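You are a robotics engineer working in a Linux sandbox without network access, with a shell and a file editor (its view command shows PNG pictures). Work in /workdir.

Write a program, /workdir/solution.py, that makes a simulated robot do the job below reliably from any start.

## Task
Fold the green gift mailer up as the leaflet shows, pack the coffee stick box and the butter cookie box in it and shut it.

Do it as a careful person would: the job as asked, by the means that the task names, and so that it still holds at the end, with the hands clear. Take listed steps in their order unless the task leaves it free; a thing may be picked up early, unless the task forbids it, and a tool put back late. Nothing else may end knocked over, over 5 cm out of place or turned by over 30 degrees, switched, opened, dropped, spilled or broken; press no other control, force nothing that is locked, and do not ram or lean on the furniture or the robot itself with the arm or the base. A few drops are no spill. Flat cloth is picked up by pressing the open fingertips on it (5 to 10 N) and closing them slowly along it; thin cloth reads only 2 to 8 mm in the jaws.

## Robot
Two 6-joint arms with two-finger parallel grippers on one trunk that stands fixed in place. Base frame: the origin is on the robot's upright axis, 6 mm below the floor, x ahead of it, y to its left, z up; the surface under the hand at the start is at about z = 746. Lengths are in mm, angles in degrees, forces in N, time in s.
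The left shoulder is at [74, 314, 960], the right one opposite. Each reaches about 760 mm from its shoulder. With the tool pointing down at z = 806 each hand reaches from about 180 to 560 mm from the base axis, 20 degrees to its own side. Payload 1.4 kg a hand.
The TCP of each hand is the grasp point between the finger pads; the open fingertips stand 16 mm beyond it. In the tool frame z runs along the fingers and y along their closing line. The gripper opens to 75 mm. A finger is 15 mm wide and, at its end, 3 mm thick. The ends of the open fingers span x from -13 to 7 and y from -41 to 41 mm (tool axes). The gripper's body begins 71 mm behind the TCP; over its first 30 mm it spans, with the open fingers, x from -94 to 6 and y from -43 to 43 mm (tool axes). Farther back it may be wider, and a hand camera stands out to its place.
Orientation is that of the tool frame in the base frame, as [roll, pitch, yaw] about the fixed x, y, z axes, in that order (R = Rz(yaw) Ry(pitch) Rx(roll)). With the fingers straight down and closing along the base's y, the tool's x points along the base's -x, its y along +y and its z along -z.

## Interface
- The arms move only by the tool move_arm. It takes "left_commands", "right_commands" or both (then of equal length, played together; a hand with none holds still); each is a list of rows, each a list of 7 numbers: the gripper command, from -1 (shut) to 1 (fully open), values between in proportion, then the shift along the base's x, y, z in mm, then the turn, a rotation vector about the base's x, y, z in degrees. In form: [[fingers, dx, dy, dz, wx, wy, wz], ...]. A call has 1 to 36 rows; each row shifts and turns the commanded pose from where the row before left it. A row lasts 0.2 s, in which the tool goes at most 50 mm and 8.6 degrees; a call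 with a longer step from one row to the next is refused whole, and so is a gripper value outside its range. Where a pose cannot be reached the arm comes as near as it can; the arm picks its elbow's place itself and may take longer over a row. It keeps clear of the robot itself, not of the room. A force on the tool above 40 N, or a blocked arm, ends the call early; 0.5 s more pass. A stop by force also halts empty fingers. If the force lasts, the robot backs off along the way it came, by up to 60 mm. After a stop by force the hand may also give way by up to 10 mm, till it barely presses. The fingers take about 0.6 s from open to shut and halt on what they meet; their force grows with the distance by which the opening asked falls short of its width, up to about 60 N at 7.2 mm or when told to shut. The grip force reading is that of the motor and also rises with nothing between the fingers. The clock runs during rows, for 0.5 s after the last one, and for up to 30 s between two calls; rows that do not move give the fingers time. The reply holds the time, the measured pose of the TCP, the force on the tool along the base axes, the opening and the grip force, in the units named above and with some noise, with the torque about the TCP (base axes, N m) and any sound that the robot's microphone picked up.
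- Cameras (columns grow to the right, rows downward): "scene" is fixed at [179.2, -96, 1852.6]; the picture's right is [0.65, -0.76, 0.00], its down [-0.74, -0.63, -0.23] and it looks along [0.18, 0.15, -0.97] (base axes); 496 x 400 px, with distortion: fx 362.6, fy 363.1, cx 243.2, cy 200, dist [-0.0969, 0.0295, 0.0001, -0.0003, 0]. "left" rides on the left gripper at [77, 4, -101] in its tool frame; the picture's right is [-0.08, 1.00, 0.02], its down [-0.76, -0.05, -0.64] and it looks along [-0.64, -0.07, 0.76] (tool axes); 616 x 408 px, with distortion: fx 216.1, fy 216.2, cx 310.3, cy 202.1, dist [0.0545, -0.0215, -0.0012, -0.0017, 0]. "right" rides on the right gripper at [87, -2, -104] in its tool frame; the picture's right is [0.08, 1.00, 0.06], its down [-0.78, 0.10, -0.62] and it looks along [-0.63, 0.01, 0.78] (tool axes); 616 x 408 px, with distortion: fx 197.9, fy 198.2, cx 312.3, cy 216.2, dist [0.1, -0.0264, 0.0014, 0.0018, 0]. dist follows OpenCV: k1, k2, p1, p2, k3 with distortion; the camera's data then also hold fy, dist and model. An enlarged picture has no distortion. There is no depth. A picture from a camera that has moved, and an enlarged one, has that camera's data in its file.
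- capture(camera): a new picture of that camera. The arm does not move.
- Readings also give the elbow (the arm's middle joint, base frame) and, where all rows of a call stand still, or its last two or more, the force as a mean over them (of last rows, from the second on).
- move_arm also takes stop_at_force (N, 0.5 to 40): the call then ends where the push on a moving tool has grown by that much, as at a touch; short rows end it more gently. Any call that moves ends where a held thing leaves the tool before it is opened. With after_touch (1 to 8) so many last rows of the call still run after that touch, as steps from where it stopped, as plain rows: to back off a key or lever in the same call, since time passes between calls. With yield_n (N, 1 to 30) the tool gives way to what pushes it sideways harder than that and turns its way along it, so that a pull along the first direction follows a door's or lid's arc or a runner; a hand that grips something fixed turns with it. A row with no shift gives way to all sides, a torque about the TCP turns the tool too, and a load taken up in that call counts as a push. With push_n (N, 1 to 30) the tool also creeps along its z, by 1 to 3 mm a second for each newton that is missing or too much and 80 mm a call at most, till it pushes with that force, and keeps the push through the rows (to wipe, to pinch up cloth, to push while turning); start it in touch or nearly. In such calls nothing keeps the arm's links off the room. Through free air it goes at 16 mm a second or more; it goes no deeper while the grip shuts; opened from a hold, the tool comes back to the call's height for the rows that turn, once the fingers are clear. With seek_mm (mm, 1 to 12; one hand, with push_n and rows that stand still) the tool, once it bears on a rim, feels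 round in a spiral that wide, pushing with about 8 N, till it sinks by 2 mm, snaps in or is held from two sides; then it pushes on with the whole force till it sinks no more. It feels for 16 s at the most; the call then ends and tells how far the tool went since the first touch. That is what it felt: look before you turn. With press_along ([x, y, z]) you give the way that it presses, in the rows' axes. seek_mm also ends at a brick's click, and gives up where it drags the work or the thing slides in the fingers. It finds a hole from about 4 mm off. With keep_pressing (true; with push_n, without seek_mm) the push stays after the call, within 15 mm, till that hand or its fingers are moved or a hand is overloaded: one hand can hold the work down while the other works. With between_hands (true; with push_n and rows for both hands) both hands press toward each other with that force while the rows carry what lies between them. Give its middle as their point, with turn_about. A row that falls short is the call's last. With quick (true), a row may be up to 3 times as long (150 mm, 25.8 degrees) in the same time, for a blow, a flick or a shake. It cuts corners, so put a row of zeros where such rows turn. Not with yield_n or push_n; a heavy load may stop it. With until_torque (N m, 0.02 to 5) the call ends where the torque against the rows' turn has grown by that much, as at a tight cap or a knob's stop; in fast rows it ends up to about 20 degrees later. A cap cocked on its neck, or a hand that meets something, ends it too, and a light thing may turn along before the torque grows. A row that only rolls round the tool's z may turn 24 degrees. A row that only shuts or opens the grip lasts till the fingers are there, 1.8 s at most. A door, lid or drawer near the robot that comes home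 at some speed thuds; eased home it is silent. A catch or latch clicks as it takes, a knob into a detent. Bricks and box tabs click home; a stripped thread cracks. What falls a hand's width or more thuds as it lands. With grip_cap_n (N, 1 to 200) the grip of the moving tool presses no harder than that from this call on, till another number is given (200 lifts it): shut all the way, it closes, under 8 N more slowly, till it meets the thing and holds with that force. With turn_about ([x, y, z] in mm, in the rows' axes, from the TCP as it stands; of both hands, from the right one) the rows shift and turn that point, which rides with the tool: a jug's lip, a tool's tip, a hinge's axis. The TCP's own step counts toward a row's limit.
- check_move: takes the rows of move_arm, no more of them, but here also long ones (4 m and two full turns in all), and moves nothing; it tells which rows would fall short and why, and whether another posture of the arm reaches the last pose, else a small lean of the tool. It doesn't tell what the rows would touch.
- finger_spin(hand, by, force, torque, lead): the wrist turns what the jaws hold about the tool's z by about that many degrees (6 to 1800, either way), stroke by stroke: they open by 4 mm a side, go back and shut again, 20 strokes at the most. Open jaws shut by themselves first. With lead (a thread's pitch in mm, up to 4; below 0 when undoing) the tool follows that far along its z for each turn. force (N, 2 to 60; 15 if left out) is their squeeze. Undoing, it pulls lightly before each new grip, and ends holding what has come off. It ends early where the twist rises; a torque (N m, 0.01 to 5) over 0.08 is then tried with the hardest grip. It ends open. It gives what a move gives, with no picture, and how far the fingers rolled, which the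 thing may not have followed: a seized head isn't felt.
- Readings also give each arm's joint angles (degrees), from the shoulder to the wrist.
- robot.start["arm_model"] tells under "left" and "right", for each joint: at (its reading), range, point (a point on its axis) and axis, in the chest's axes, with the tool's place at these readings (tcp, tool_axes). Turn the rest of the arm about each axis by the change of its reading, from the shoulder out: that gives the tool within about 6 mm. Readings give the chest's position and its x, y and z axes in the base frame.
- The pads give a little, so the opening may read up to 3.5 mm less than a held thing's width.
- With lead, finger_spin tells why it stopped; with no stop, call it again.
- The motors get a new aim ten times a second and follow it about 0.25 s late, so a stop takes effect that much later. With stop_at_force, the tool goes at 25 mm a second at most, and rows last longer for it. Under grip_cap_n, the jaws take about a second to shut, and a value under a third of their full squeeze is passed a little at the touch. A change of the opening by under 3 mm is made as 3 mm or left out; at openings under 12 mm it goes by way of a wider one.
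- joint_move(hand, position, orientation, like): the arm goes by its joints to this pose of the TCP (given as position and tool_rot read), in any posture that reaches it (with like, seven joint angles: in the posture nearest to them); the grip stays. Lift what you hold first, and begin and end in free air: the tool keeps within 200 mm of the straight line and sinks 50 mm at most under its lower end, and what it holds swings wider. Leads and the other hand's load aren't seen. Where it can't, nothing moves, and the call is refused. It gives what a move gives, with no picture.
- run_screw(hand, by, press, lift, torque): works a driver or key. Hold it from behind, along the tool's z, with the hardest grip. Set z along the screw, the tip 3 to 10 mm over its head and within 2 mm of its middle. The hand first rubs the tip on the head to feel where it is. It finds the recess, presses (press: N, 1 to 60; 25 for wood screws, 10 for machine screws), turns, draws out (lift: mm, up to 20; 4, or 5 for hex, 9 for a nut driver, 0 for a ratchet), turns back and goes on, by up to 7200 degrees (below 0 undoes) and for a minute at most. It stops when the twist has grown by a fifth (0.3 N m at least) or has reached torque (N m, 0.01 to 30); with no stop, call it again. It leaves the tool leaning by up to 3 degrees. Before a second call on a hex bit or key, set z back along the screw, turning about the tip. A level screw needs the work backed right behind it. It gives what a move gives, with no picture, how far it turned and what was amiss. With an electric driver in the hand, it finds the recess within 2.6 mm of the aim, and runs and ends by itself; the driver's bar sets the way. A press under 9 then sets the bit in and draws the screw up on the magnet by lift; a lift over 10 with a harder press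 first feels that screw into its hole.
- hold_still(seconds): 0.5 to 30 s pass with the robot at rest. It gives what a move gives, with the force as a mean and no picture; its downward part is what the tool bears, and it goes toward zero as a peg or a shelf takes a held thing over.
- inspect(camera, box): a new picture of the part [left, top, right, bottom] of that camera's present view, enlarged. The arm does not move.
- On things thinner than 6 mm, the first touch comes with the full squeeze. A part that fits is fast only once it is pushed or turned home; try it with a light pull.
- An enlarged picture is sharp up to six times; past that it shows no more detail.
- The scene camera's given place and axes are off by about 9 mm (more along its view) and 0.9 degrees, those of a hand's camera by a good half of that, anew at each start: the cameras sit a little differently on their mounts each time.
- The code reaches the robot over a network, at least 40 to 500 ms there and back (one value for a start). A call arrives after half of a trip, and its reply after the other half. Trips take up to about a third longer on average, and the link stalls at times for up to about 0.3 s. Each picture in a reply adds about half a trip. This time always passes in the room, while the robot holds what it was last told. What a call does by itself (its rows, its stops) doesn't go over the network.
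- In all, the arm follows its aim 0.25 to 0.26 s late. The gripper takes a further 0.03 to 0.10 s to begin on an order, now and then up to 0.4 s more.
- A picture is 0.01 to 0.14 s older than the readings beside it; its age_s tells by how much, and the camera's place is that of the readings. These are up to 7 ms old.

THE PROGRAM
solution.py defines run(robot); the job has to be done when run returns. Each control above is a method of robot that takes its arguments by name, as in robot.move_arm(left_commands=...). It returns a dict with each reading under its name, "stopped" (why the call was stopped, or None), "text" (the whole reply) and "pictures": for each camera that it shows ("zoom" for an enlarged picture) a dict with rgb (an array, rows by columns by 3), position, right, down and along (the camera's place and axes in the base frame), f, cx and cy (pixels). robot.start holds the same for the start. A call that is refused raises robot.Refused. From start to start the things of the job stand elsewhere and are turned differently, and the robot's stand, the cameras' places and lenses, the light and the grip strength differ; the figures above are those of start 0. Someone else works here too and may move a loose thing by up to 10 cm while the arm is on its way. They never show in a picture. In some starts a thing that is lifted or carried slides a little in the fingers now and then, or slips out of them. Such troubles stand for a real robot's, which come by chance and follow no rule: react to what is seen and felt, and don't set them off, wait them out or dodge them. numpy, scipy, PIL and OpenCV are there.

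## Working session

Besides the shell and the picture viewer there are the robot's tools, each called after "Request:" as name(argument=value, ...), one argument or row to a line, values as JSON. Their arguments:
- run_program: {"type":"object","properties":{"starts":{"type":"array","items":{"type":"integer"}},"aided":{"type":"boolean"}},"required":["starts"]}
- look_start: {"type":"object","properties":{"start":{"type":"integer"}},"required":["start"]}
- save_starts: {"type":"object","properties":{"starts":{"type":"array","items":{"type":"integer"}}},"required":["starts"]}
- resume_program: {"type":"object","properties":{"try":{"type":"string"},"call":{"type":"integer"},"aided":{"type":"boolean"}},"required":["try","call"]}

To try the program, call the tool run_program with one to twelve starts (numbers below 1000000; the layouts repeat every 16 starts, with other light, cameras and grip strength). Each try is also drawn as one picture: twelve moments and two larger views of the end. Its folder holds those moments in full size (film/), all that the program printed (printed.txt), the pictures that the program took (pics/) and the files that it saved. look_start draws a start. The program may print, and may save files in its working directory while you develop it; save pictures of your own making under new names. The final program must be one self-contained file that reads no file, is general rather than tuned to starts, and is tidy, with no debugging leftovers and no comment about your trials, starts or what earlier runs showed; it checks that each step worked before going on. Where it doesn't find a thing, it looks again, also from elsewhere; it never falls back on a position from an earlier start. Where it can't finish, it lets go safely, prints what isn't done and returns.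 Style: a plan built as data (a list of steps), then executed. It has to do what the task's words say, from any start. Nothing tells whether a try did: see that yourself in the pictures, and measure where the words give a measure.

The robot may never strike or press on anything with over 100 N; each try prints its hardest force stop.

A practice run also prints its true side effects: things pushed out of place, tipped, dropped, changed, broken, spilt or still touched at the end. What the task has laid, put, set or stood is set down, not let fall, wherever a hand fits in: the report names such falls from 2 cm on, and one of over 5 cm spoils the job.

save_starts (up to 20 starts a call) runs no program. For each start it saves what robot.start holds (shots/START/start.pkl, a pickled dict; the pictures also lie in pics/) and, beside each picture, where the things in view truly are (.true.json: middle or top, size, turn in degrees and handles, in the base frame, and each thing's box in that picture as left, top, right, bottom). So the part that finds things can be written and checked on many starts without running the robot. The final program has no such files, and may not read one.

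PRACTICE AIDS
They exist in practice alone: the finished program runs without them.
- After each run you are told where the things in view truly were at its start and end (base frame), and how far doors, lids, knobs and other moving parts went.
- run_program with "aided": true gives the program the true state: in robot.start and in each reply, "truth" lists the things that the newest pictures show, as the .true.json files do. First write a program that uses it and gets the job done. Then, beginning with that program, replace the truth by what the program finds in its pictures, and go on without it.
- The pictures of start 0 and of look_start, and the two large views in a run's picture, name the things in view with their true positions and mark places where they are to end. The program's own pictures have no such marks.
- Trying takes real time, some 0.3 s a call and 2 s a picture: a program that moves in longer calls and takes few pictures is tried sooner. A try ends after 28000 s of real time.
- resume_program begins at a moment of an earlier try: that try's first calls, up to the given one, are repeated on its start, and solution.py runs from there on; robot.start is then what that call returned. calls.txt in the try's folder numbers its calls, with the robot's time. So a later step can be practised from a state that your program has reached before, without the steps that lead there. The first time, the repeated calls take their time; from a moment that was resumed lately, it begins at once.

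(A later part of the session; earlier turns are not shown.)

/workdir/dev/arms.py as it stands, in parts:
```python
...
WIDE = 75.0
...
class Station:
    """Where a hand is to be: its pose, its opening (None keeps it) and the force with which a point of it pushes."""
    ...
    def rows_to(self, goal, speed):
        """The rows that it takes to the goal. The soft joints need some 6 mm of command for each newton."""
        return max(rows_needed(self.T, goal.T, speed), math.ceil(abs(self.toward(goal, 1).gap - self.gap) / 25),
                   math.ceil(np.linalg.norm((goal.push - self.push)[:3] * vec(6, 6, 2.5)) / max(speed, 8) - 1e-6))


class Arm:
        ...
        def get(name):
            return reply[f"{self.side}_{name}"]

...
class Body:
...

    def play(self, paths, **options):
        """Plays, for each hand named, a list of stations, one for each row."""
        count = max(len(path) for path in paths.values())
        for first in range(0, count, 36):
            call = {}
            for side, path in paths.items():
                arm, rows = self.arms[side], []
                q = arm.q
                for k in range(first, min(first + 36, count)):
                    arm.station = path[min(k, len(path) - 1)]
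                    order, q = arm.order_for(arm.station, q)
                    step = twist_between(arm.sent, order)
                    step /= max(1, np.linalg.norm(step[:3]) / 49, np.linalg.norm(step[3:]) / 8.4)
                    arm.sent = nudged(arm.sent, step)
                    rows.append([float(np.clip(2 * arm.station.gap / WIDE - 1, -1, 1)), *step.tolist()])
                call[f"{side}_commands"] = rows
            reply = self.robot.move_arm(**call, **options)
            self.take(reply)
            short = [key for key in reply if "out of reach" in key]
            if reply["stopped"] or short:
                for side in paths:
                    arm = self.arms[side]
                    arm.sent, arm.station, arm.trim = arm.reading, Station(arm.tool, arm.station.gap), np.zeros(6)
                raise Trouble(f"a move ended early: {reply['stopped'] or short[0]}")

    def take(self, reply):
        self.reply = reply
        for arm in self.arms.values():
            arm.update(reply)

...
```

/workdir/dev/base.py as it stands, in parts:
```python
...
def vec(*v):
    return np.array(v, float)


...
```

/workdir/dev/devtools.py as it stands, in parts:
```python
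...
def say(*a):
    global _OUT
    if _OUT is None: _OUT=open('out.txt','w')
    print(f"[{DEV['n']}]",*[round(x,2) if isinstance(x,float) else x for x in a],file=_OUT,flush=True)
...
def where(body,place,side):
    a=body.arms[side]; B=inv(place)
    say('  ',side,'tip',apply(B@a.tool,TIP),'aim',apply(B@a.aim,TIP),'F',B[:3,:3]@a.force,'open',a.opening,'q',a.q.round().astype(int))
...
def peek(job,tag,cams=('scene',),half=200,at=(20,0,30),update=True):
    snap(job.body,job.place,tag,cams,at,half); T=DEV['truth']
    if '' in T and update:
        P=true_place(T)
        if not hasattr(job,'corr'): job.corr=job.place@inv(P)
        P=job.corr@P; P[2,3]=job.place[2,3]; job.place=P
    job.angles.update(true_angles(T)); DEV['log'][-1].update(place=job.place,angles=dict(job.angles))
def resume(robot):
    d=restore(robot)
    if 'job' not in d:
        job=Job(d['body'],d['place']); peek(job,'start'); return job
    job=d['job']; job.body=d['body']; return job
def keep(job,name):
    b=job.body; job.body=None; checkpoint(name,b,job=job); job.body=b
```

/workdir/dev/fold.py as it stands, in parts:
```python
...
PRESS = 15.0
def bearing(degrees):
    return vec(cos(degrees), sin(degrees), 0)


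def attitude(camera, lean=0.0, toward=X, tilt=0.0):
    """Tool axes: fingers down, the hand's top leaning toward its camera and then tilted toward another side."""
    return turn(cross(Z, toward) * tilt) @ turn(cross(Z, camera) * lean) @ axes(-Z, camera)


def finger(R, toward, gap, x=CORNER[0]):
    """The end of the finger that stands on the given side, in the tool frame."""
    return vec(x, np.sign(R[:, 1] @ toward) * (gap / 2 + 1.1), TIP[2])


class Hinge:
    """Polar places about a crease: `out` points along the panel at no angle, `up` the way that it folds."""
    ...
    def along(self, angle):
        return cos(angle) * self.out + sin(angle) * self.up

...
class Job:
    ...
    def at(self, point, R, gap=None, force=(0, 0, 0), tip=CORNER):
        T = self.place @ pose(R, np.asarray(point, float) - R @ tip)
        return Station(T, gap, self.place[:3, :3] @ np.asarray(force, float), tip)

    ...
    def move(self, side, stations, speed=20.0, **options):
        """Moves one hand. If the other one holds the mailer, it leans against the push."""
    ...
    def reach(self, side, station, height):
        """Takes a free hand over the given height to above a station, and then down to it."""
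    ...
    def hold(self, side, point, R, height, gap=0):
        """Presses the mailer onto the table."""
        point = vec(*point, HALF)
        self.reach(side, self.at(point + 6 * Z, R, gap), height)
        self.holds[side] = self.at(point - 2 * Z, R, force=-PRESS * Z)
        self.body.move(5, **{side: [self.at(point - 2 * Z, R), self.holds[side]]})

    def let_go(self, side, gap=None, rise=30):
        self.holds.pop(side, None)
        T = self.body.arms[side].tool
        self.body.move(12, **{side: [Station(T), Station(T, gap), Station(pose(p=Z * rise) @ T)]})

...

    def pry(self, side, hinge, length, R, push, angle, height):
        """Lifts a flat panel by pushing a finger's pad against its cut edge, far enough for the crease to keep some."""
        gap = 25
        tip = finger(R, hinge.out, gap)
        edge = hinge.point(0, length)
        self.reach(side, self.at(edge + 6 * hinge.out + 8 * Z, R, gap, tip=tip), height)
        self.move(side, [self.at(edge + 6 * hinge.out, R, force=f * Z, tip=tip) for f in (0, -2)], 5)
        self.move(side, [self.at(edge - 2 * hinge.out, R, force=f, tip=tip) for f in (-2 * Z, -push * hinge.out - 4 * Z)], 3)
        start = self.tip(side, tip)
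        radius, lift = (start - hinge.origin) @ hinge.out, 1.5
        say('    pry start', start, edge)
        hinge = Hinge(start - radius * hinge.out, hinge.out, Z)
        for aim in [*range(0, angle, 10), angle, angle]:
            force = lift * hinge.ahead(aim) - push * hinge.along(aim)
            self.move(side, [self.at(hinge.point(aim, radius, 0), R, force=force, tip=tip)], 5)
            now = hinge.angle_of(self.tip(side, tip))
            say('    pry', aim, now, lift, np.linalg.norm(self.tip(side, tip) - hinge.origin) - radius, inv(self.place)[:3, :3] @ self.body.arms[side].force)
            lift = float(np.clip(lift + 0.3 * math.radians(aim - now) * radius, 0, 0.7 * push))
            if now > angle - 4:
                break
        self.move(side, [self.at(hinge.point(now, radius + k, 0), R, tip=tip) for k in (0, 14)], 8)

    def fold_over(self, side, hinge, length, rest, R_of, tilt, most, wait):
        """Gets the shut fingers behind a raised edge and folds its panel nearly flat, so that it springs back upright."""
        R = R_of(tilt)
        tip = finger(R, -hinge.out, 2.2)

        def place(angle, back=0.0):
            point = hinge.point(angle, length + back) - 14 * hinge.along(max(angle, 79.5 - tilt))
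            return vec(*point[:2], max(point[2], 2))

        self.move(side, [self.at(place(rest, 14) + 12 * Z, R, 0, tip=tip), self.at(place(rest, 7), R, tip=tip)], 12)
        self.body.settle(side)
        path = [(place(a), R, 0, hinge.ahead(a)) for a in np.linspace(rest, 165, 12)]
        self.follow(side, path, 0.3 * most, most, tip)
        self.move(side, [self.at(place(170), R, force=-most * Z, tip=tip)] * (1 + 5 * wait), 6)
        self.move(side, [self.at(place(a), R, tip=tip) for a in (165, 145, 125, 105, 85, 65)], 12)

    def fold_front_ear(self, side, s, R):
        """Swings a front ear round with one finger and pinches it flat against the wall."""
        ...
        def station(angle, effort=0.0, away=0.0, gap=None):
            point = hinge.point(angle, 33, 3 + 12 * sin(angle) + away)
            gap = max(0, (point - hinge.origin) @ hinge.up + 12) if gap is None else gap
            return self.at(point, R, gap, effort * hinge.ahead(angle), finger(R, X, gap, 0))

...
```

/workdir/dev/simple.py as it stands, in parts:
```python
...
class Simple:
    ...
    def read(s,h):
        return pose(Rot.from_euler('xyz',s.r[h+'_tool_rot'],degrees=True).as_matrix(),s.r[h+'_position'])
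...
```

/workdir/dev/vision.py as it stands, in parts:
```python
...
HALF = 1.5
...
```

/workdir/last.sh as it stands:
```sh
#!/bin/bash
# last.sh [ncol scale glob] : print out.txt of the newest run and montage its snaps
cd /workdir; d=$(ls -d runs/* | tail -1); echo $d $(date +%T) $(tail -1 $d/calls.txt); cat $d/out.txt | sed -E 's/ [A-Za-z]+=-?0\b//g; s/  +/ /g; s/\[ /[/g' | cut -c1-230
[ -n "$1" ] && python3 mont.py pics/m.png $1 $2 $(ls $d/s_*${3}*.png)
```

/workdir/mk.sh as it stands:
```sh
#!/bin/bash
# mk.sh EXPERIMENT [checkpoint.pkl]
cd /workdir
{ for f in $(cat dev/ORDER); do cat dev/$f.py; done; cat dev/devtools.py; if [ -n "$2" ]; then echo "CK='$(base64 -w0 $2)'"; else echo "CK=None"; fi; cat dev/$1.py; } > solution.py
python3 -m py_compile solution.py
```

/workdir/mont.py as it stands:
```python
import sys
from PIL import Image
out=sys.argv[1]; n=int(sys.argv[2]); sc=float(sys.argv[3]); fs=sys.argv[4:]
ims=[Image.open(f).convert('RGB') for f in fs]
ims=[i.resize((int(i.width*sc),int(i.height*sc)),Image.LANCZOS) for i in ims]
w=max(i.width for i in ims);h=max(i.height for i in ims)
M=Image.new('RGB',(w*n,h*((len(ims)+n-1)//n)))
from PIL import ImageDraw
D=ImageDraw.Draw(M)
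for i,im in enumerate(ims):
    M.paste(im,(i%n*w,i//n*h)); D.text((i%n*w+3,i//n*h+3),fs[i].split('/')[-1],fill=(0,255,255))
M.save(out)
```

```bash
cd /workdir && python3 - <<'EOF'
s=open('dev/arms.py').read()
s=s.replace('''        for first in range(0, count, 36):
            call = {}''','''        most = 5 if any(station.push.any() for path in paths.values() for station in path) else 36
        for first in range(0, count, most):
            call = {}''').replace("for k in range(first, min(first + 36, count)):","for k in range(first, min(first + most, count)):")
open('dev/arms.py','w').write(s)
EOF
./mk.sh e8 runs/021_start15/ck_ear.pkl
```

```text
(no output)
```

Request:
resume_program(
  try="021_start15",
  call=108,
  aided=true,
)

```text
start 15: the program ran to its end; ended at 157 s after 18 calls; force stops 0; side effects: the hand isn't clear of gift mailer; picture: runs/024_start15/film.png
truly, at the start (base frame, mm): green gift mailer middle [372.0, 36.0, 750.0], turned -97.0 degrees; coffee stick box middle [484.0, 309.0, 758.0], turned -63.0 degrees; green gift mailer inside top [376.0, 35.0, 752.0], turned -97.0 degrees; butter cookie box middle [377.0, -385.0, 758.0], turned -45.0 degrees; green gift mailer right wall top middle [353.0, -118.0, 750.0], turned to 0.0 degrees (shut 90.0, open 0.0); green gift mailer right outer wall middle [357.0, -83.0, 750.0], turned to -0.0 degrees (shut 90.0, open 0.0); green gift mailer right front ear middle [275.0, -62.0, 750.0], turned to -0.0 degrees (shut 90.0, open 0.0); green gift mailer right inner wall middle [349.0, -152.0, 750.0], turned to 0.0 degrees (shut 90.0, open 0.0); green gift mailer right back ear middle [442.0, -83.0, 750.0], turned to 0.0 degrees (shut 90.0, open 0.0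); green gift mailer front wall middle [287.0, 46.0, 750.0], turned to 0.0 degrees (shut 90.0, open 0.0); green gift mailer back wall middle [457.0, 25.0, 750.0], turned to -0.0 degrees (shut 90.0, open 0.0); green gift mailer right lid wing middle [528.0, -84.0, 750.0], turned to 0.0 degrees (shut 90.0, open 0.0); green gift mailer left front ear middle [302.0, 154.0, 750.0], turned to -0.0 degrees (shut 90.0, open 0.0); green gift mailer lid middle [540.0, 15.0, 750.0], turned to -0.0 degrees (shut 90.0, open 0.0); green gift mailer left outer wall middle [386.0, 155.0, 750.0], turned to -0.0 degrees (shut 90.0, open 0.0); green gift mailer left inner wall middle [395.0, 223.0, 750.0], turned to 0.0 degrees (shut 90.0, open 0.0)
truly, at the end (base frame, mm): green gift mailer middle [374.0, 35.0, 750.0], turned -96.0 degrees; coffee stick box middle [484.0, 309.0, 758.0], turned -63.0 degrees; green gift mailer inside top [378.0, 35.0, 752.0], turned -96.0 degrees; butter cookie box middle [377.0, -385.0, 758.0], turned -45.0 degrees; green gift mailer front wall middle [289.0, 45.0, 750.0], turned to 0.0 degrees (shut 90.0, open 0.0); green gift mailer back wall middle [459.0, 26.0, 750.0], turned to 0.0 degrees (shut 90.0, open 0.0); green gift mailer right back ear middle [448.0, -53.0, 774.0], turned to 101.8 degrees (shut 90.0, open 0.0); green gift mailer right front ear middle [278.0, -64.0, 750.0], turned to 0.0 degrees (shut 90.0, open 0.0); green gift mailer right outer wall middle [361.0, -84.0, 750.0], turned to 0.0 degrees (shut 90.0, open 0.0); green gift mailer lid middle [542.0, 17.0, 750.0], turned to -0.0 degrees (shut 90.0, open 0.0); green gift mailer left back ear middle [469.0, 134.0, 750.0], turned to 0.0 degrees (shut 90.0, open 0.0); green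 gift mailer left outer wall middle [387.0, 155.0, 750.0], turned to 0.0 degrees (shut 90.0, open 0.0); green gift mailer left front ear middle [302.0, 153.0, 750.0], turned to 0.0 degrees (shut 90.0, open 0.0); green gift mailer right wall top middle [357.0, -119.0, 750.0], turned to -0.0 degrees (shut 90.0, open 0.0); green gift mailer right lid wing middle [531.0, -83.0, 750.0], turned to 0.0 degrees (shut 90.0, open 0.0); green gift mailer left lid wing middle [553.0, 117.0, 750.0], turned to 0.0 degrees (shut 90.0, open 0.0)
truly, parts that move: green gift mailer right wall top turns from 90 (shut) to 0 (open) degrees: 0 at the start, 0 to 0 on the way, -0 at the end; green gift mailer right outer wall turns from 90 (shut) to 0 (open) degrees: -0 at the start, -0 to -0 on the way, 0 at the end; green gift mailer right front ear turns from 90 (shut) to 0 (open) degrees: -0 at the start, -0 to -0 on the way, 0 at the end; green gift mailer right inner wall turns from 90 (shut) to 0 (open) degrees: 0 at the start, 0 to 0 on the way, -0 at the end; green gift mailer right back ear turns from 90 (shut) to 0 (open) degrees: 0 at the start, 0 to 101.9 on the way, 101.8 at the end; green gift mailer front wall turns from 90 (shut) to 0 (open) degrees: 0 at the start, 0 to 0 on the way, 0 at the end; green gift mailer back wall turns from 90 (shut) to 0 (open) degrees: -0 at the start, -0 to -0 on the way, 0 at the end; green gift mailer right lid wing turns from 90 (shut) to 0 (open) degrees: 0 at the start, 0 to 0 on the way, 0 at the end
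```

```bash
cd /workdir && ./last.sh 3 0.6
```

```text
runs/024_start15 14:58:24 126 156.5 s move_arm
[18] NOTE stopped in row 3 (left hand): the arm was blocked (hand on something outside); the commanded pose is now the measured one {'stops so far': 1, 'stopped in row 3 (left hand)': 'the arm was blocked (hand on something outsid
[18] Traceback (most recent call last):
 File "solution.py", line 987, in run
 try: main(Spy(robot))
 ~~~~^^^^^^^^^^^^
 File "solution.py", line 1030, in main
 job.pry(side,h,62.6,attitude(-Y,15,-X,8),9,35,70); peek(job,'pried')
 ~~~~~~~^^^^^^^^^^^^^^^^^^^^^^^^^^^^^^^^^^^^^^^^^^
 File "solution.py", line 873, in pry
 self.move(side, [self.at(edge - 2 * hinge.out, R, force=f, tip=tip) for f in (-2 * Z, -push * hinge.out - 4 * Z)], 3)
 ~~~~~~~~~^^^^^^^^^^^^^^^^^^^^^^^^^^^^^^^^^^^^^^^^^^^^^^^^^^^^^^^^^^^^^^^^^^^^^^^^^^^^^^^^^^^^^^^^^^^^^^^^^^^^^^^^^^^^
 File "solution.py", line 826, in move
 self.body.move(speed, **options, **ways)
 ~~~~~~~~~~~~~~^^^^^^^^^^^^^^^^^^^^^^^^^^
 File "solution.py", line 537, in move
 self.play({side: path[1:] for side, path in paths.items()}, **({"grip_cap_n": squeeze} if squeeze else {}))
 ~~~~~~~~~^^^^^^^^^^^^^^^^^^^^^^^^^^^^^^^^^^^^^^^^^^^^^^^^^^^^^^^^^^^^^^^^^^^^^^^^^^^^^^^^^^^^^^^^^^^^^^^^^^
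 File "solution.py", line 521, in play
 raise Trouble(f"a move ended early: {reply['stopped'] or short[0]}")
<run_path>.Trouble: a move ended early: stopped in row 3 (left hand): the arm was blocked (hand on something outside); the commanded pose is now the measured one

[18] END real 22ls: cannot access 'runs/024_start15/s_**.png': No such file or directory
Traceback (most recent call last):
  File "/workdir/mont.py", line 6, in <module>
    w=max(i.width for i in ims);h=max(i.height for i in ims)
ValueError: max() iterable argument is empty
```

```bash
cd /workdir && paste <(tail -19 runs/022_start15/calls.txt) <(tail -19 runs/024_start15/calls.txt); cat runs/024_start15/out.txt | head -1; ls runs/024_start15/film
```

```text
108 132.8 s capture	108 132.8 s capture
109 134.9 s move_arm	109 134.9 s move_arm
110 137.1 s move_arm	110 136.5 s move_arm
111 140.5 s move_arm	111 137.7 s move_arm
112 141.2 s move_arm	112 141.1 s move_arm
113 142.0 s move_arm	113 141.8 s move_arm
114 142.8 s move_arm	114 142.6 s move_arm
115 144.4 s move_arm	115 143.4 s move_arm
116 145.4 s move_arm	116 145.0 s move_arm
117 146.1 s move_arm	117 145.9 s move_arm
118 146.9 s move_arm	118 146.7 s move_arm
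119 148.9 s move_arm	119 148.5 s move_arm
120 149.7 s move_arm	120 149.5 s move_arm
121 150.8 s move_arm	121 150.8 s move_arm
122 151.6 s move_arm	122 151.9 s move_arm
123 152.4 s move_arm	123 152.7 s move_arm
124 153.2 s move_arm	124 153.9 s move_arm
125 154.3 s move_arm	125 155.5 s move_arm
126 156.5 s move_arm	126 156.5 s move_arm
[18] NOTE stopped in row 3 (left hand): the arm was blocked (hand on something outside); the commanded pose is now the measured one {'stops so far': 1, 'stopped in row 3 (left hand)': 'the arm was blocked (hand on something outside); the commanded pose is now the measured one'}
00_133s.png
01_133s.png
02_141s.png
03_141s.png
04_141s.png
05_148s.png
06_148s.png
07_156s.png
08_156s.png
09_156s.png
10_157s.png
11_157s.png
```

View /workdir/runs/024_start15/film.png

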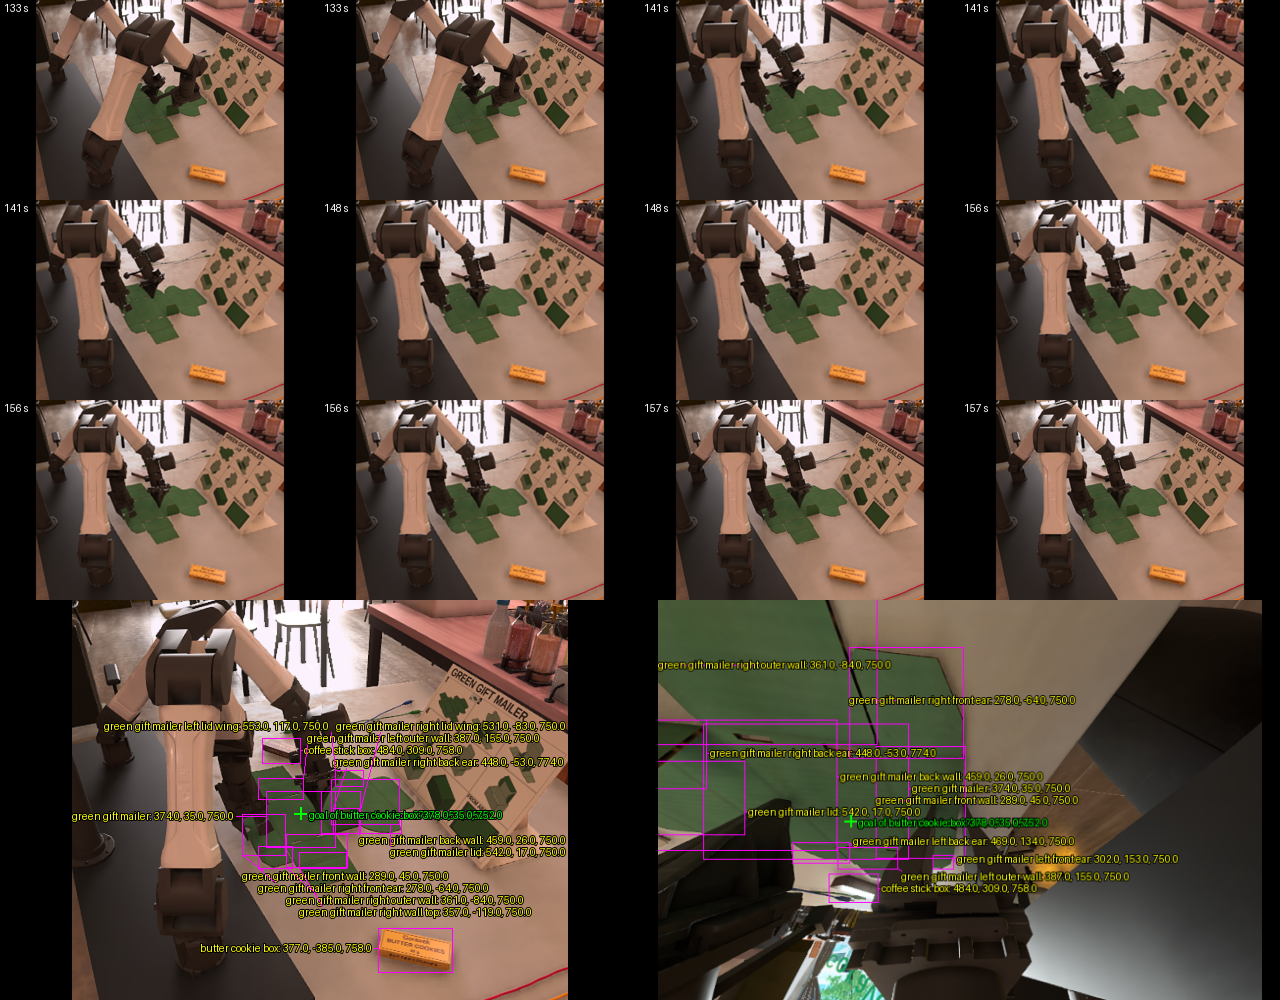

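```bash
cd /workdir && python3 - <<'EOF'
s=open('dev/arms.py').read()
s=s.replace("most = 5 if any","most = 2 if any").replace("/ max(speed, 8) - 1e-6))","/ max(speed, 16) - 1e-6))")
open('dev/arms.py','w').write(s)
s=open('dev/fold.py').read()
s=s.replace("self.move(side, [self.at(place(170), R, force=-most * Z, tip=tip)] * (1 + 5 * wait), 6)","self.move(side, [self.at(place(170), R, force=-most * Z, tip=tip)], 6)\n        if wait:\n            self.body.robot.hold_still(seconds=wait)")
open('dev/fold.py','w').write(s)
EOF
./mk.sh e8 runs/021_start15/ck_ear.pkl
```

```text
(no output)
```

Request:
resume_program(
  try="021_start15",
  call=108,
  aided=true,
)

```text
start 15: the program ran to its end; ended at 161 s after 26 calls; force stops 0; side effects: gift mailer is still touched; gift mailer front is still touched; picture: runs/025_start15/film.png
truly, at the start (base frame, mm): green gift mailer middle [372.0, 36.0, 750.0], turned -97.0 degrees; coffee stick box middle [484.0, 309.0, 758.0], turned -63.0 degrees; green gift mailer inside top [376.0, 35.0, 752.0], turned -97.0 degrees; butter cookie box middle [377.0, -385.0, 758.0], turned -45.0 degrees; green gift mailer right wall top middle [353.0, -118.0, 750.0], turned to 0.0 degrees (shut 90.0, open 0.0); green gift mailer right outer wall middle [357.0, -83.0, 750.0], turned to -0.0 degrees (shut 90.0, open 0.0); green gift mailer right front ear middle [275.0, -62.0, 750.0], turned to -0.0 degrees (shut 90.0, open 0.0); green gift mailer right inner wall middle [349.0, -152.0, 750.0], turned to 0.0 degrees (shut 90.0, open 0.0); green gift mailer right back ear middle [442.0, -83.0, 750.0], turned to 0.0 degrees (shut 90.0, open 0.0); green gift mailer front wall middle [287.0, 46.0, 750.0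], turned to 0.0 degrees (shut 90.0, open 0.0); green gift mailer back wall middle [457.0, 25.0, 750.0], turned to -0.0 degrees (shut 90.0, open 0.0); green gift mailer right lid wing middle [528.0, -84.0, 750.0], turned to 0.0 degrees (shut 90.0, open 0.0); green gift mailer left front ear middle [302.0, 154.0, 750.0], turned to -0.0 degrees (shut 90.0, open 0.0); green gift mailer lid middle [540.0, 15.0, 750.0], turned to -0.0 degrees (shut 90.0, open 0.0); green gift mailer left outer wall middle [386.0, 155.0, 750.0], turned to -0.0 degrees (shut 90.0, open 0.0); green gift mailer left inner wall middle [395.0, 223.0, 750.0], turned to 0.0 degrees (shut 90.0, open 0.0)
truly, at the end (base frame, mm): green gift mailer middle [373.0, 36.0, 750.0], turned -96.0 degrees; coffee stick box middle [484.0, 309.0, 758.0], turned -63.0 degrees; green gift mailer inside top [377.0, 36.0, 752.0], turned -96.0 degrees; butter cookie box middle [377.0, -385.0, 758.0], turned -45.0 degrees; green gift mailer front wall middle [288.0, 45.0, 750.0], turned to -0.0 degrees (shut 90.0, open 0.0); green gift mailer back wall middle [458.0, 27.0, 750.0], turned to 0.0 degrees (shut 90.0, open 0.0); green gift mailer right back ear middle [448.0, -53.0, 774.0], turned to 101.8 degrees (shut 90.0, open 0.0); green gift mailer right front ear middle [277.0, -63.0, 750.0], turned to 0.0 degrees (shut 90.0, open 0.0); green gift mailer right outer wall middle [360.0, -83.0, 750.0], turned to 0.0 degrees (shut 90.0, open 0.0); green gift mailer lid middle [541.0, 18.0, 750.0], turned to -0.0 degrees (shut 90.0, open 0.0); green gift mailer left back ear middle [468.0, 135.0, 750.0], turned to 0.0 degrees (shut 90.0, open 0.0); green gift mailer left outer wall middle [386.0, 155.0, 750.0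], turned to 0.0 degrees (shut 90.0, open 0.0); green gift mailer left front ear middle [301.0, 153.0, 750.0], turned to 0.0 degrees (shut 90.0, open 0.0); green gift mailer right wall top middle [356.0, -118.0, 750.0], turned to -0.0 degrees (shut 90.0, open 0.0); green gift mailer right lid wing middle [531.0, -82.0, 750.0], turned to 0.0 degrees (shut 90.0, open 0.0); green gift mailer left lid wing middle [552.0, 117.0, 750.0], turned to 0.0 degrees (shut 90.0, open 0.0)
truly, parts that move: green gift mailer right wall top turns from 90 (shut) to 0 (open) degrees: 0 at the start, 0 to 0 on the way, -0 at the end; green gift mailer right outer wall turns from 90 (shut) to 0 (open) degrees: -0 at the start, -0 to -0 on the way, 0 at the end; green gift mailer right front ear turns from 90 (shut) to 0 (open) degrees: -0 at the start, -0 to -0 on the way, 0 at the end; green gift mailer right inner wall turns from 90 (shut) to 0 (open) degrees: 0 at the start, 0 to 0 on the way, -0 at the end; green gift mailer right back ear turns from 90 (shut) to 0 (open) degrees: 0 at the start, 0 to 101.9 on the way, 101.8 at the end; green gift mailer front wall turns from 90 (shut) to 0 (open) degrees: 0 at the start, 0 to 0 on the way, -0 at the end; green gift mailer back wall turns from 90 (shut) to 0 (open) degrees: -0 at the start, -0 to -0 on the way, 0 at the end; green gift mailer right lid wing turns from 90 (shut) to 0 (open) degrees: 0 at the start, 0 to 0 on the way, 0 at the end
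```

```bash
cd /workdir && ./last.sh 3 0.6
```

```text
runs/025_start15 15:01:38 134 160.7 s move_arm
[26] NOTE None {'right hand out of reach, approached as far as the arm can': 'row 1 (row 1: the arm would meet the other arm; short by 9.0 mm and 2.0 degrees)'}
[26] Traceback (most recent call last):
 File "solution.py", line 989, in run
 try: main(Spy(robot))
 ~~~~^^^^^^^^^^^^
 File "solution.py", line 1032, in main
 job.pry(side,h,62.6,attitude(-Y,15,-X,8),9,35,70); peek(job,'pried')
 ~~~~~~~^^^^^^^^^^^^^^^^^^^^^^^^^^^^^^^^^^^^^^^^^^
 File "solution.py", line 873, in pry
 self.move(side, [self.at(edge - 2 * hinge.out, R, force=f, tip=tip) for f in (-2 * Z, -push * hinge.out - 4 * Z)], 3)
 ~~~~~~~~~^^^^^^^^^^^^^^^^^^^^^^^^^^^^^^^^^^^^^^^^^^^^^^^^^^^^^^^^^^^^^^^^^^^^^^^^^^^^^^^^^^^^^^^^^^^^^^^^^^^^^^^^^^^^
 File "solution.py", line 826, in move
 self.body.move(speed, **options, **ways)
 ~~~~~~~~~~~~~~^^^^^^^^^^^^^^^^^^^^^^^^^^
 File "solution.py", line 537, in move
 self.play({side: path[1:] for side, path in paths.items()}, **({"grip_cap_n": squeeze} if squeeze else {}))
 ~~~~~~~~~^^^^^^^^^^^^^^^^^^^^^^^^^^^^^^^^^^^^^^^^^^^^^^^^^^^^^^^^^^^^^^^^^^^^^^^^^^^^^^^^^^^^^^^^^^^^^^^^^^
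 File "solution.py", line 521, in play
 raise Trouble(f"a move ended early: {reply['stopped'] or short[0]}")
<run_path>.Trouble: a move ended early: right hand out of reach, approached as far as the arm can

[26] END real 25ls: cannot access 'runs/025_start15/s_**.png': No such file or directory
Traceback (most recent call last):
  File "/workdir/mont.py", line 6, in <module>
    w=max(i.width for i in ims);h=max(i.height for i in ims)
ValueError: max() iterable argument is empty
```

```bash
cd /workdir && python3 - <<'EOF'
s=open('dev/fold.py').read()
a=s.index("    def pry("); b=s.index("    def fold_over(")
s=s[:a]+'''    def pry(self, side, hinge, length, camera, lean, angle, height):
        """Lifts a flat panel with one hand: a finger presses beside the crease, the other takes the cut edge along."""
        gap = min(WIDE, length + 16)
        heel = hinge.origin + (length + 4.5 - gap - 1.1) * hinge.out + HALF * Z

        def station(tilt, rise=0.0, press=0.0, share=0.0, opening=gap):
            R = attitude(camera, lean, -hinge.out, tilt)
            tip = finger(R, -hinge.out, gap if opening == gap else gap - 5)
            T = self.at(heel + rise * Z, R, tip=tip).T
            return Station(T, opening, -press * Z, tip * vec(1, 1 - 2 * share, 1))

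        self.reach(side, station(-2.5, 6), height)
        self.move(side, [station(-2.5, -1), station(-2.5, -1, 12, 0.25)], 4)
        where(self.body, self.place, side)
        self.move(side, [station(-2.5, -1, 12, 0.15, length + 2)] * 2, squeeze=6)
        self.body.take(self.body.robot.hold_still(seconds=1))
        where(self.body, self.place, side)
        for tilt in np.linspace(4, angle, 4):
            self.move(side, [station(tilt, -1, 12, -0.1, length + 2)])
            where(self.body, self.place, side)
            peek(self, 'prying', (side,), update=False)
        self.move(side, [station(angle, -1, 6), station(angle), station(angle - 10, 15)], squeeze=200)

'''+s[b:]
open('dev/fold.py','w').write(s)
EOF
cat > dev/e8.py <<'EOF'
def main(robot):
    job=resume(robot); body=job.body
    job.let_go('right',rise=80)
    job.let_go('left',rise=80); job.reach('left',job.at((50,200,80),attitude(-X,10)),80)
    job.pry('right',Hinge((-54,-35,0),-X,Z),62.6,-Y,15,35,80); peek(job,'pried')
    job.reach('right',job.at((-125,-120,80),attitude(-Y,20,-X,10)),80)
    job.pry('left',Hinge((75,85,0),Y,Z),49.3,-X,25,40,80); peek(job,'pried')
    keep(job,'pried')
EOF
./mk.sh e8 runs/021_start15/ck_ear.pkl
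```

```text
(no output)
```

Request:
resume_program(
  try="021_start15",
  call=108,
  aided=true,
)

```text
start 15: the program ran to its end; ended at 182 s after 52 calls; force stops 0; side effects: none; picture: runs/026_start15/film.png
truly, at the start (base frame, mm): green gift mailer middle [372.0, 36.0, 750.0], turned -97.0 degrees; coffee stick box middle [484.0, 309.0, 758.0], turned -63.0 degrees; green gift mailer inside top [376.0, 35.0, 752.0], turned -97.0 degrees; butter cookie box middle [377.0, -385.0, 758.0], turned -45.0 degrees; green gift mailer right wall top middle [353.0, -118.0, 750.0], turned to 0.0 degrees (shut 90.0, open 0.0); green gift mailer right outer wall middle [357.0, -83.0, 750.0], turned to -0.0 degrees (shut 90.0, open 0.0); green gift mailer right front ear middle [275.0, -62.0, 750.0], turned to -0.0 degrees (shut 90.0, open 0.0); green gift mailer right inner wall middle [349.0, -152.0, 750.0], turned to 0.0 degrees (shut 90.0, open 0.0); green gift mailer right back ear middle [442.0, -83.0, 750.0], turned to 0.0 degrees (shut 90.0, open 0.0); green gift mailer front wall middle [287.0, 46.0, 750.0], turned to 0.0 degrees (shut 90.0, open 0.0); green gift mailer back wall middle [457.0, 25.0, 750.0], turned to -0.0 degrees (shut 90.0, open 0.0); green gift mailer right lid wing middle [528.0, -84.0, 750.0], turned to 0.0 degrees (shut 90.0, open 0.0); green gift mailer left front ear middle [302.0, 154.0, 750.0], turned to -0.0 degrees (shut 90.0, open 0.0); green gift mailer lid middle [540.0, 15.0, 750.0], turned to -0.0 degrees (shut 90.0, open 0.0); green gift mailer left outer wall middle [386.0, 155.0, 750.0], turned to -0.0 degrees (shut 90.0, open 0.0); green gift mailer left inner wall middle [395.0, 223.0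, 750.0], turned to 0.0 degrees (shut 90.0, open 0.0)
truly, at the end (base frame, mm): green gift mailer middle [371.0, 35.0, 750.0], turned -96.0 degrees; coffee stick box middle [484.0, 309.0, 758.0], turned -63.0 degrees; green gift mailer inside top [375.0, 35.0, 752.0], turned -96.0 degrees; butter cookie box middle [377.0, -385.0, 758.0], turned -45.0 degrees; green gift mailer left back ear middle [467.0, 134.0, 752.0], turned to 4.6 degrees (shut 90.0, open 0.0); green gift mailer left outer wall middle [384.0, 154.0, 750.0], turned to 0.0 degrees (shut 90.0, open 0.0); green gift mailer back wall middle [456.0, 25.0, 750.0], turned to -0.0 degrees (shut 90.0, open 0.0); green gift mailer left wall top middle [388.0, 189.0, 750.0], turned to -0.0 degrees (shut 90.0, open 0.0); green gift mailer right front ear middle [275.0, -64.0, 750.0], turned to 0.0 degrees (shut 90.0, open 0.0); green gift mailer left lid wing middle [551.0, 116.0, 750.0], turned to 0.0 degrees (shut 90.0, open 0.0); green gift mailer left inner wall middle [392.0, 223.0, 750.0], turned to -0.0 degrees (shut 90.0, open 0.0); green gift mailer lid middle [539.0, 16.0, 750.0], turned to 0.0 degrees (shut 90.0, open 0.0); green gift mailer front wall middle [286.0, 44.0, 750.0], turned to 0.0 degrees (shut 90.0, open 0.0); green gift mailer left front ear middle [299.0, 152.0, 750.0], turned to 0.0 degrees (shut 90.0, open 0.0); green gift mailer right outer wall middle [357.0, -84.0, 750.0], turned to -0.0 degrees (shut 90.0, open 0.0); green gift mailer right wall top middle [354.0, -119.0, 750.0], turned to 0.0 degrees (shut 90.0, open 0.0)
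truly, parts that move: green gift mailer right wall top turns from 90 (shut) to 0 (open) degrees: 0 at the start, 0 to 0 on the way, 0 at the end; green gift mailer right outer wall turns from 90 (shut) to 0 (open) degrees: -0 at the start, -0 to -0 on the way, -0 at the end; green gift mailer right front ear turns from 90 (shut) to 0 (open) degrees: -0 at the start, -0 to -0 on the way, 0 at the end; green gift mailer right inner wall turns from 90 (shut) to 0 (open) degrees: 0 at the start, 0 to 0 on the way, -0 at the end; green gift mailer right back ear turns from 90 (shut) to 0 (open) degrees: 0 at the start, 0 to 101.9 on the way, 101.8 at the end; green gift mailer front wall turns from 90 (shut) to 0 (open) degrees: 0 at the start, 0 to 6 on the way, 0 at the end; green gift mailer back wall turns from 90 (shut) to 0 (open) degrees: -0 at the start, -0 to -0 on the way, -0 at the end; green gift mailer right lid wing turns from 90 (shut) to 0 (open) degrees: 0 at the start, 0 to 0 on the way, 0 at the end
```

```bash
cd /workdir && ./last.sh 4 0.5
```

```text
runs/026_start15 15:05:48 160 182.3 s inspect
[15] right tip [-84.8 -29.1 0.8] aim [-83.6 -29.2 0.4] F [2.4 1.3 11.8] open 74.4 q [54 36 107 25 84 -30]
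[17] right tip [-84.1 -29.6 0.4] aim [-81.1 -29.2 0.5] F [-1.3 -0.5 12. ] open 67.3 q [54 36 107 26 84 -30]
[18] right tip [-83.3 -30.1 3.6] aim [-80.9 -29.2 4.6] F [-1.5 -1.4 12.1] open 67.3 q [52 38 102 32 79 -31]
[19] SNAP prying [372.0, 36.0, 750.0] -96.0 0 front=6 Rbe=102
[20] right tip [-80.6 -29.6 9.7] aim [-79.6 -29.2 10.9] F [-0.1 -0.9 11.2] open 63.2 q [48 43 93 43 70 -35]
[21] SNAP prying [371.0, 36.0, 750.0] -96.0 0 Rbe=102
[22] right tip [-77.5 -29. 15. ] aim [-77.2 -29.2 17. ] F [-3.3 -2.7 13.6] open 62.9 q [44 50 81 55 62 -39]
[23] SNAP prying [371.0, 36.0, 750.0] -96.0 0 Rbe=102
[24] right tip [-74.9 -28.7 20.2] aim [-73.7 -29.2 22.5] F [-0.8 -1.2 12.4] open 65.0 q [41 59 67 70 55 -44]
[25] SNAP prying [371.0, 36.0, 750.0] -96.0 0 Rbe=102
[28] SNAP pried [371.0, 36.0, 750.0] -96.0 0 Rbe=102
[39] left tip [80.2 106.6 2.1] aim [80.4 106.2 1.6] F [0.1 -1.6 13.5] open 65.5 q [24 35 112 5 95 19]
[41] left tip [79.8 105.8 2.1] aim [80.4 103.7 1.7] F [0.5 0.6 13. ] open 58.5 q [24 35 112 5 96 19]
[42] left tip [79.5 105.2 4.9] aim [80.4 103.4 5.2] F [-1.2 0.9 13.6] open 58.5 q [27 36 109 9 102 20]
[43] SNAP prying [372.0, 37.0, 750.0] -96.0 0 Lbe=7
[44] left tip [79.3 104.3 11.2] aim [80.4 101.7 11.6] F [-0.4 -0. 10.3] open 51.2 q [32 40 102 18 114 21]
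[45] SNAP prying [371.0, 36.0, 750.0] -96.0 0 Lbe=5
[46] left tip [80.3 102.1 15.9] aim [80.4 98.8 17.4] F [-3.2 2.4 12.3] open 50.7 q [37 45 94 27 126 23]
[47] SNAP prying [371.0, 36.0, 750.0] -96.0 0 Lbe=5
[48] left tip [80.5 96.8 20.2] aim [80.4 94.7 22.5] F [-1.6 2.7 11.6] open 50.7 q [41 53 83 40 136 26]
[49] SNAP prying [371.0, 36.0, 750.0] -96.0 0 Lbe=5
[52] SNAP pried [371.0, 35.0, 750.0] -96.0 0 Lbe=5
[52] CHECKPOINT pried call 52 time 182.2 real 44
[52] END real 44
```

View /workdir/pics/m.png

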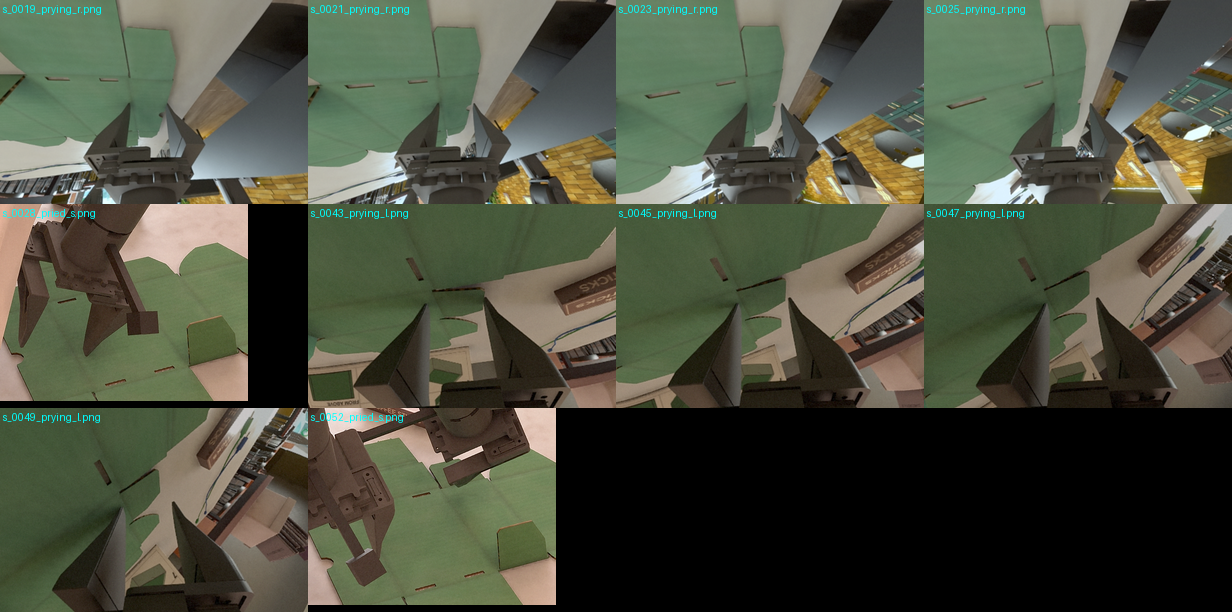

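```bash
cd /workdir && python3 - <<'EOF'
s=open('dev/fold.py').read()
a=s.index("        self.move(side, [station(-2.5, -1), station(-2.5, -1, 12, 0.25)], 4)"); b=s.index("    def fold_over(")
s=s[:a]+'''        self.move(side, [station(-2.5, -1), station(-2.5, -1, PRESS, 0.25)], 4)
        self.move(side, [station(-2.5, -1, PRESS, 0.15, length + 2)] * 2, squeeze=cap)
        self.body.take(self.body.robot.hold_still(seconds=0.5))
        say(self.body.arms[side].opening, self.body.reply[side+'_gripper_force'])
        self.body.play({side: [station(tilt, -1, PRESS, -0.1, length + 2) for tilt in np.linspace(1, angle, 8)]}, most=36)
        say(self.body.arms[side].opening, self.body.reply[side+'_gripper_force'])
        peek(self, 'prying', (side,), update=False)
        self.move(side, [station(angle, -1, 6), station(angle), station(angle - 10, 15)], squeeze=200)

'''+s[b:]
s=s.replace("camera, lean, angle, height):","camera, lean, angle, height, cap=10):")
open('dev/fold.py','w').write(s)
s=open('dev/arms.py').read()
s=s.replace("def play(self, paths, **options):","def play(self, paths, most=None, **options):").replace("most = 2 if any(station.push.any() for path in paths.values() for station in path) else 36","most = most or (2 if any(station.push.any() for path in paths.values() for station in path) else 36)")
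open('dev/arms.py','w').write(s)
EOF
cat > dev/e8.py <<'EOF'
def main(robot):
    job=resume(robot); body=job.body
    job.let_go('right',rise=80)
    job.let_go('left',rise=80); job.reach('left',job.at((50,200,80),attitude(-X,10)),80)
    for cap in (9,13,20):
        job.pry('right',Hinge((-54,-35,0),-X,Z),62.6,-Y,15,35,40,cap); peek(job,'pried')
        if job.angles['front']>3: break
    job.reach('right',job.at((-125,-120,80),attitude(-Y,20,-X,10)),80)
    for cap in (9,13,20):
        job.pry('left',Hinge((75,85,0),Y,Z),49.3,-X,25,40,40,cap); peek(job,'pried')
        if job.angles['left back ear']>3: break
    keep(job,'pried')
EOF
./mk.sh e8 runs/021_start15/ck_ear.pkl
```

```text
(no output)
```

Request:
resume_program(
  try="021_start15",
  call=108,
  aided=true,
)

```text
start 15: the program ran to its end; ended at 178 s after 42 calls; force stops 0; side effects: none; picture: runs/027_start15/film.png
truly, at the start (base frame, mm): green gift mailer middle [372.0, 36.0, 750.0], turned -97.0 degrees; coffee stick box middle [484.0, 309.0, 758.0], turned -63.0 degrees; green gift mailer inside top [376.0, 35.0, 752.0], turned -97.0 degrees; butter cookie box middle [377.0, -385.0, 758.0], turned -45.0 degrees; green gift mailer right wall top middle [353.0, -118.0, 750.0], turned to 0.0 degrees (shut 90.0, open 0.0); green gift mailer right outer wall middle [357.0, -83.0, 750.0], turned to -0.0 degrees (shut 90.0, open 0.0); green gift mailer right front ear middle [275.0, -62.0, 750.0], turned to -0.0 degrees (shut 90.0, open 0.0); green gift mailer right inner wall middle [349.0, -152.0, 750.0], turned to 0.0 degrees (shut 90.0, open 0.0); green gift mailer right back ear middle [442.0, -83.0, 750.0], turned to 0.0 degrees (shut 90.0, open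 0.0); green gift mailer front wall middle [287.0, 46.0, 750.0], turned to 0.0 degrees (shut 90.0, open 0.0); green gift mailer back wall middle [457.0, 25.0, 750.0], turned to -0.0 degrees (shut 90.0, open 0.0); green gift mailer right lid wing middle [528.0, -84.0, 750.0], turned to 0.0 degrees (shut 90.0, open 0.0); green gift mailer left front ear middle [302.0, 154.0, 750.0], turned to -0.0 degrees (shut 90.0, open 0.0); green gift mailer lid middle [540.0, 15.0, 750.0], turned to -0.0 degrees (shut 90.0, open 0.0); green gift mailer left outer wall middle [386.0, 155.0, 750.0], turned to -0.0 degrees (shut 90.0, open 0.0); green gift mailer left inner wall middle [395.0, 223.0, 750.0], turned to 0.0 degrees (shut 90.0, open 0.0)
truly, at the end (base frame, mm): green gift mailer middle [369.0, 28.0, 750.0], turned -96.0 degrees; coffee stick box middle [484.0, 309.0, 758.0], turned -63.0 degrees; green gift mailer inside top [373.0, 28.0, 752.0], turned -96.0 degrees; butter cookie box middle [377.0, -385.0, 758.0], turned -45.0 degrees; green gift mailer left back ear middle [465.0, 127.0, 754.0], turned to 9.3 degrees (shut 90.0, open 0.0); green gift mailer left outer wall middle [382.0, 148.0, 750.0], turned to 0.0 degrees (shut 90.0, open 0.0); green gift mailer left wall top middle [386.0, 182.0, 750.0], turned to -0.0 degrees (shut 90.0, open 0.0); green gift mailer right front ear middle [275.0, -71.0, 757.0], turned to 0.0 degrees (shut 90.0, open 0.0); green gift mailer left lid wing middle [549.0, 110.0, 750.0], turned to 0.0 degrees (shut 90.0, open 0.0); green gift mailer back wall middle [455.0, 19.0, 750.0], turned to -0.0 degrees (shut 90.0, open 0.0); green gift mailer left inner wall middle [390.0, 216.0, 750.0], turned to -0.0 degrees (shut 90.0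, open 0.0); green gift mailer lid middle [538.0, 10.0, 750.0], turned to 0.0 degrees (shut 90.0, open 0.0); green gift mailer front wall middle [285.0, 37.0, 757.0], turned to 12.7 degrees (shut 90.0, open 0.0); green gift mailer left front ear middle [298.0, 145.0, 757.0], turned to 0.0 degrees (shut 90.0, open 0.0); green gift mailer right outer wall middle [356.0, -91.0, 750.0], turned to -0.0 degrees (shut 90.0, open 0.0); green gift mailer right wall top middle [353.0, -126.0, 750.0], turned to 0.0 degrees (shut 90.0, open 0.0)
truly, parts that move: green gift mailer right wall top turns from 90 (shut) to 0 (open) degrees: 0 at the start, 0 to 0 on the way, 0 at the end; green gift mailer right outer wall turns from 90 (shut) to 0 (open) degrees: -0 at the start, -0 to -0 on the way, -0 at the end; green gift mailer right front ear turns from 90 (shut) to 0 (open) degrees: -0 at the start, -0 to -0 on the way, 0 at the end; green gift mailer right inner wall turns from 90 (shut) to 0 (open) degrees: 0 at the start, 0 to 0 on the way, -0 at the end; green gift mailer right back ear turns from 90 (shut) to 0 (open) degrees: 0 at the start, 0 to 101.9 on the way, 101.8 at the end; green gift mailer front wall turns from 90 (shut) to 0 (open) degrees: 0 at the start, 0 to 12.7 on the way, 12.7 at the end; green gift mailer back wall turns from 90 (shut) to 0 (open) degrees: -0 at the start, -0 to -0 on the way, -0 at the end; green gift mailer right lid wing turns from 90 (shut) to 0 (open) degrees: 0 at the start, 0 to 0 on the way, 0 at the end
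```

```bash
cd /workdir && ./last.sh 4 0.5
```

```text
runs/027_start15 15:08:11 150 177.8 s inspect
[19] 68.1 7.8
[20] 62.9 0.1
[21] SNAP prying [372.0, 36.0, 750.0] -96.0 0 front=13 Rbe=102
[25] SNAP pried [372.0, 36.0, 750.0] -96.0 0 front=13 Rbe=102
[36] 59.0 8.7
[37] 49.9 0.1
[38] SNAP prying [371.0, 32.0, 750.0] -96.0 0 front=13
[42] SNAP pried [369.0, 28.0, 750.0] -96.0 0 front=13 Lbe=9
[42] CHECKPOINT pried call 42 time 177.7 real 38
[42] END real 38
```

```bash
cd /workdir && sed -i 's/length + 2)/length - 4)/g' dev/fold.py && cat > dev/e8.py <<'EOF'
def main(robot):
    job=resume(robot); body=job.body
    side='right'
    job.hold('left',(35,35),attitude(bearing(75),35),40)
    h=Hinge((-54,-35,0),-X,Z)
    job.reach('right',job.at((-130,-35,30),attitude(-Y,15,-X,15)),40)
    job.fold_over(side,h,62.6,job.angles['front'],lambda t: attitude(-Y,15,-X,t),15,6,0); peek(job,'front',('scene','right'))
    keep(job,'front')
    job.fold_front_ear('right',-1,attitude(-Y,20,-X,10)); job.let_go('right',rise=50); peek(job,'fear',('scene','right'))
    job.let_go('left'); job.reach('left',job.at((-70,140,80),attitude(Y,20,-X,10)),80)
    job.hold('right',(45,0),attitude(bearing(-110),30),80)
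    job.fold_front_ear('left',1,attitude(Y,20,-X,10)); job.let_go('left',rise=50); peek(job,'fear',('scene','left'))
    side='left'; s=1
    ear=Hinge((78,s*85,0),s*Y,Z)
    job.let_go('right'); job.hold('right',(42,-35),attitude(bearing(-130),30),30)
    job.reach('left',job.at((78,150,30),attitude(-X,10,Y,20)),80)
    job.fold_over(side,ear,49.3,job.angles.get('left back ear',14),lambda t: attitude(-X,10,s*Y,t),20,4,0)
    job.let_go('left',rise=50); job.let_go('right',rise=80)
    peek(job,'ears',('scene','left','right'))
    keep(job,'ears')
EOF
./mk.sh e8 runs/027_start15/ck_pried.pkl
```

```text
(no output)
```

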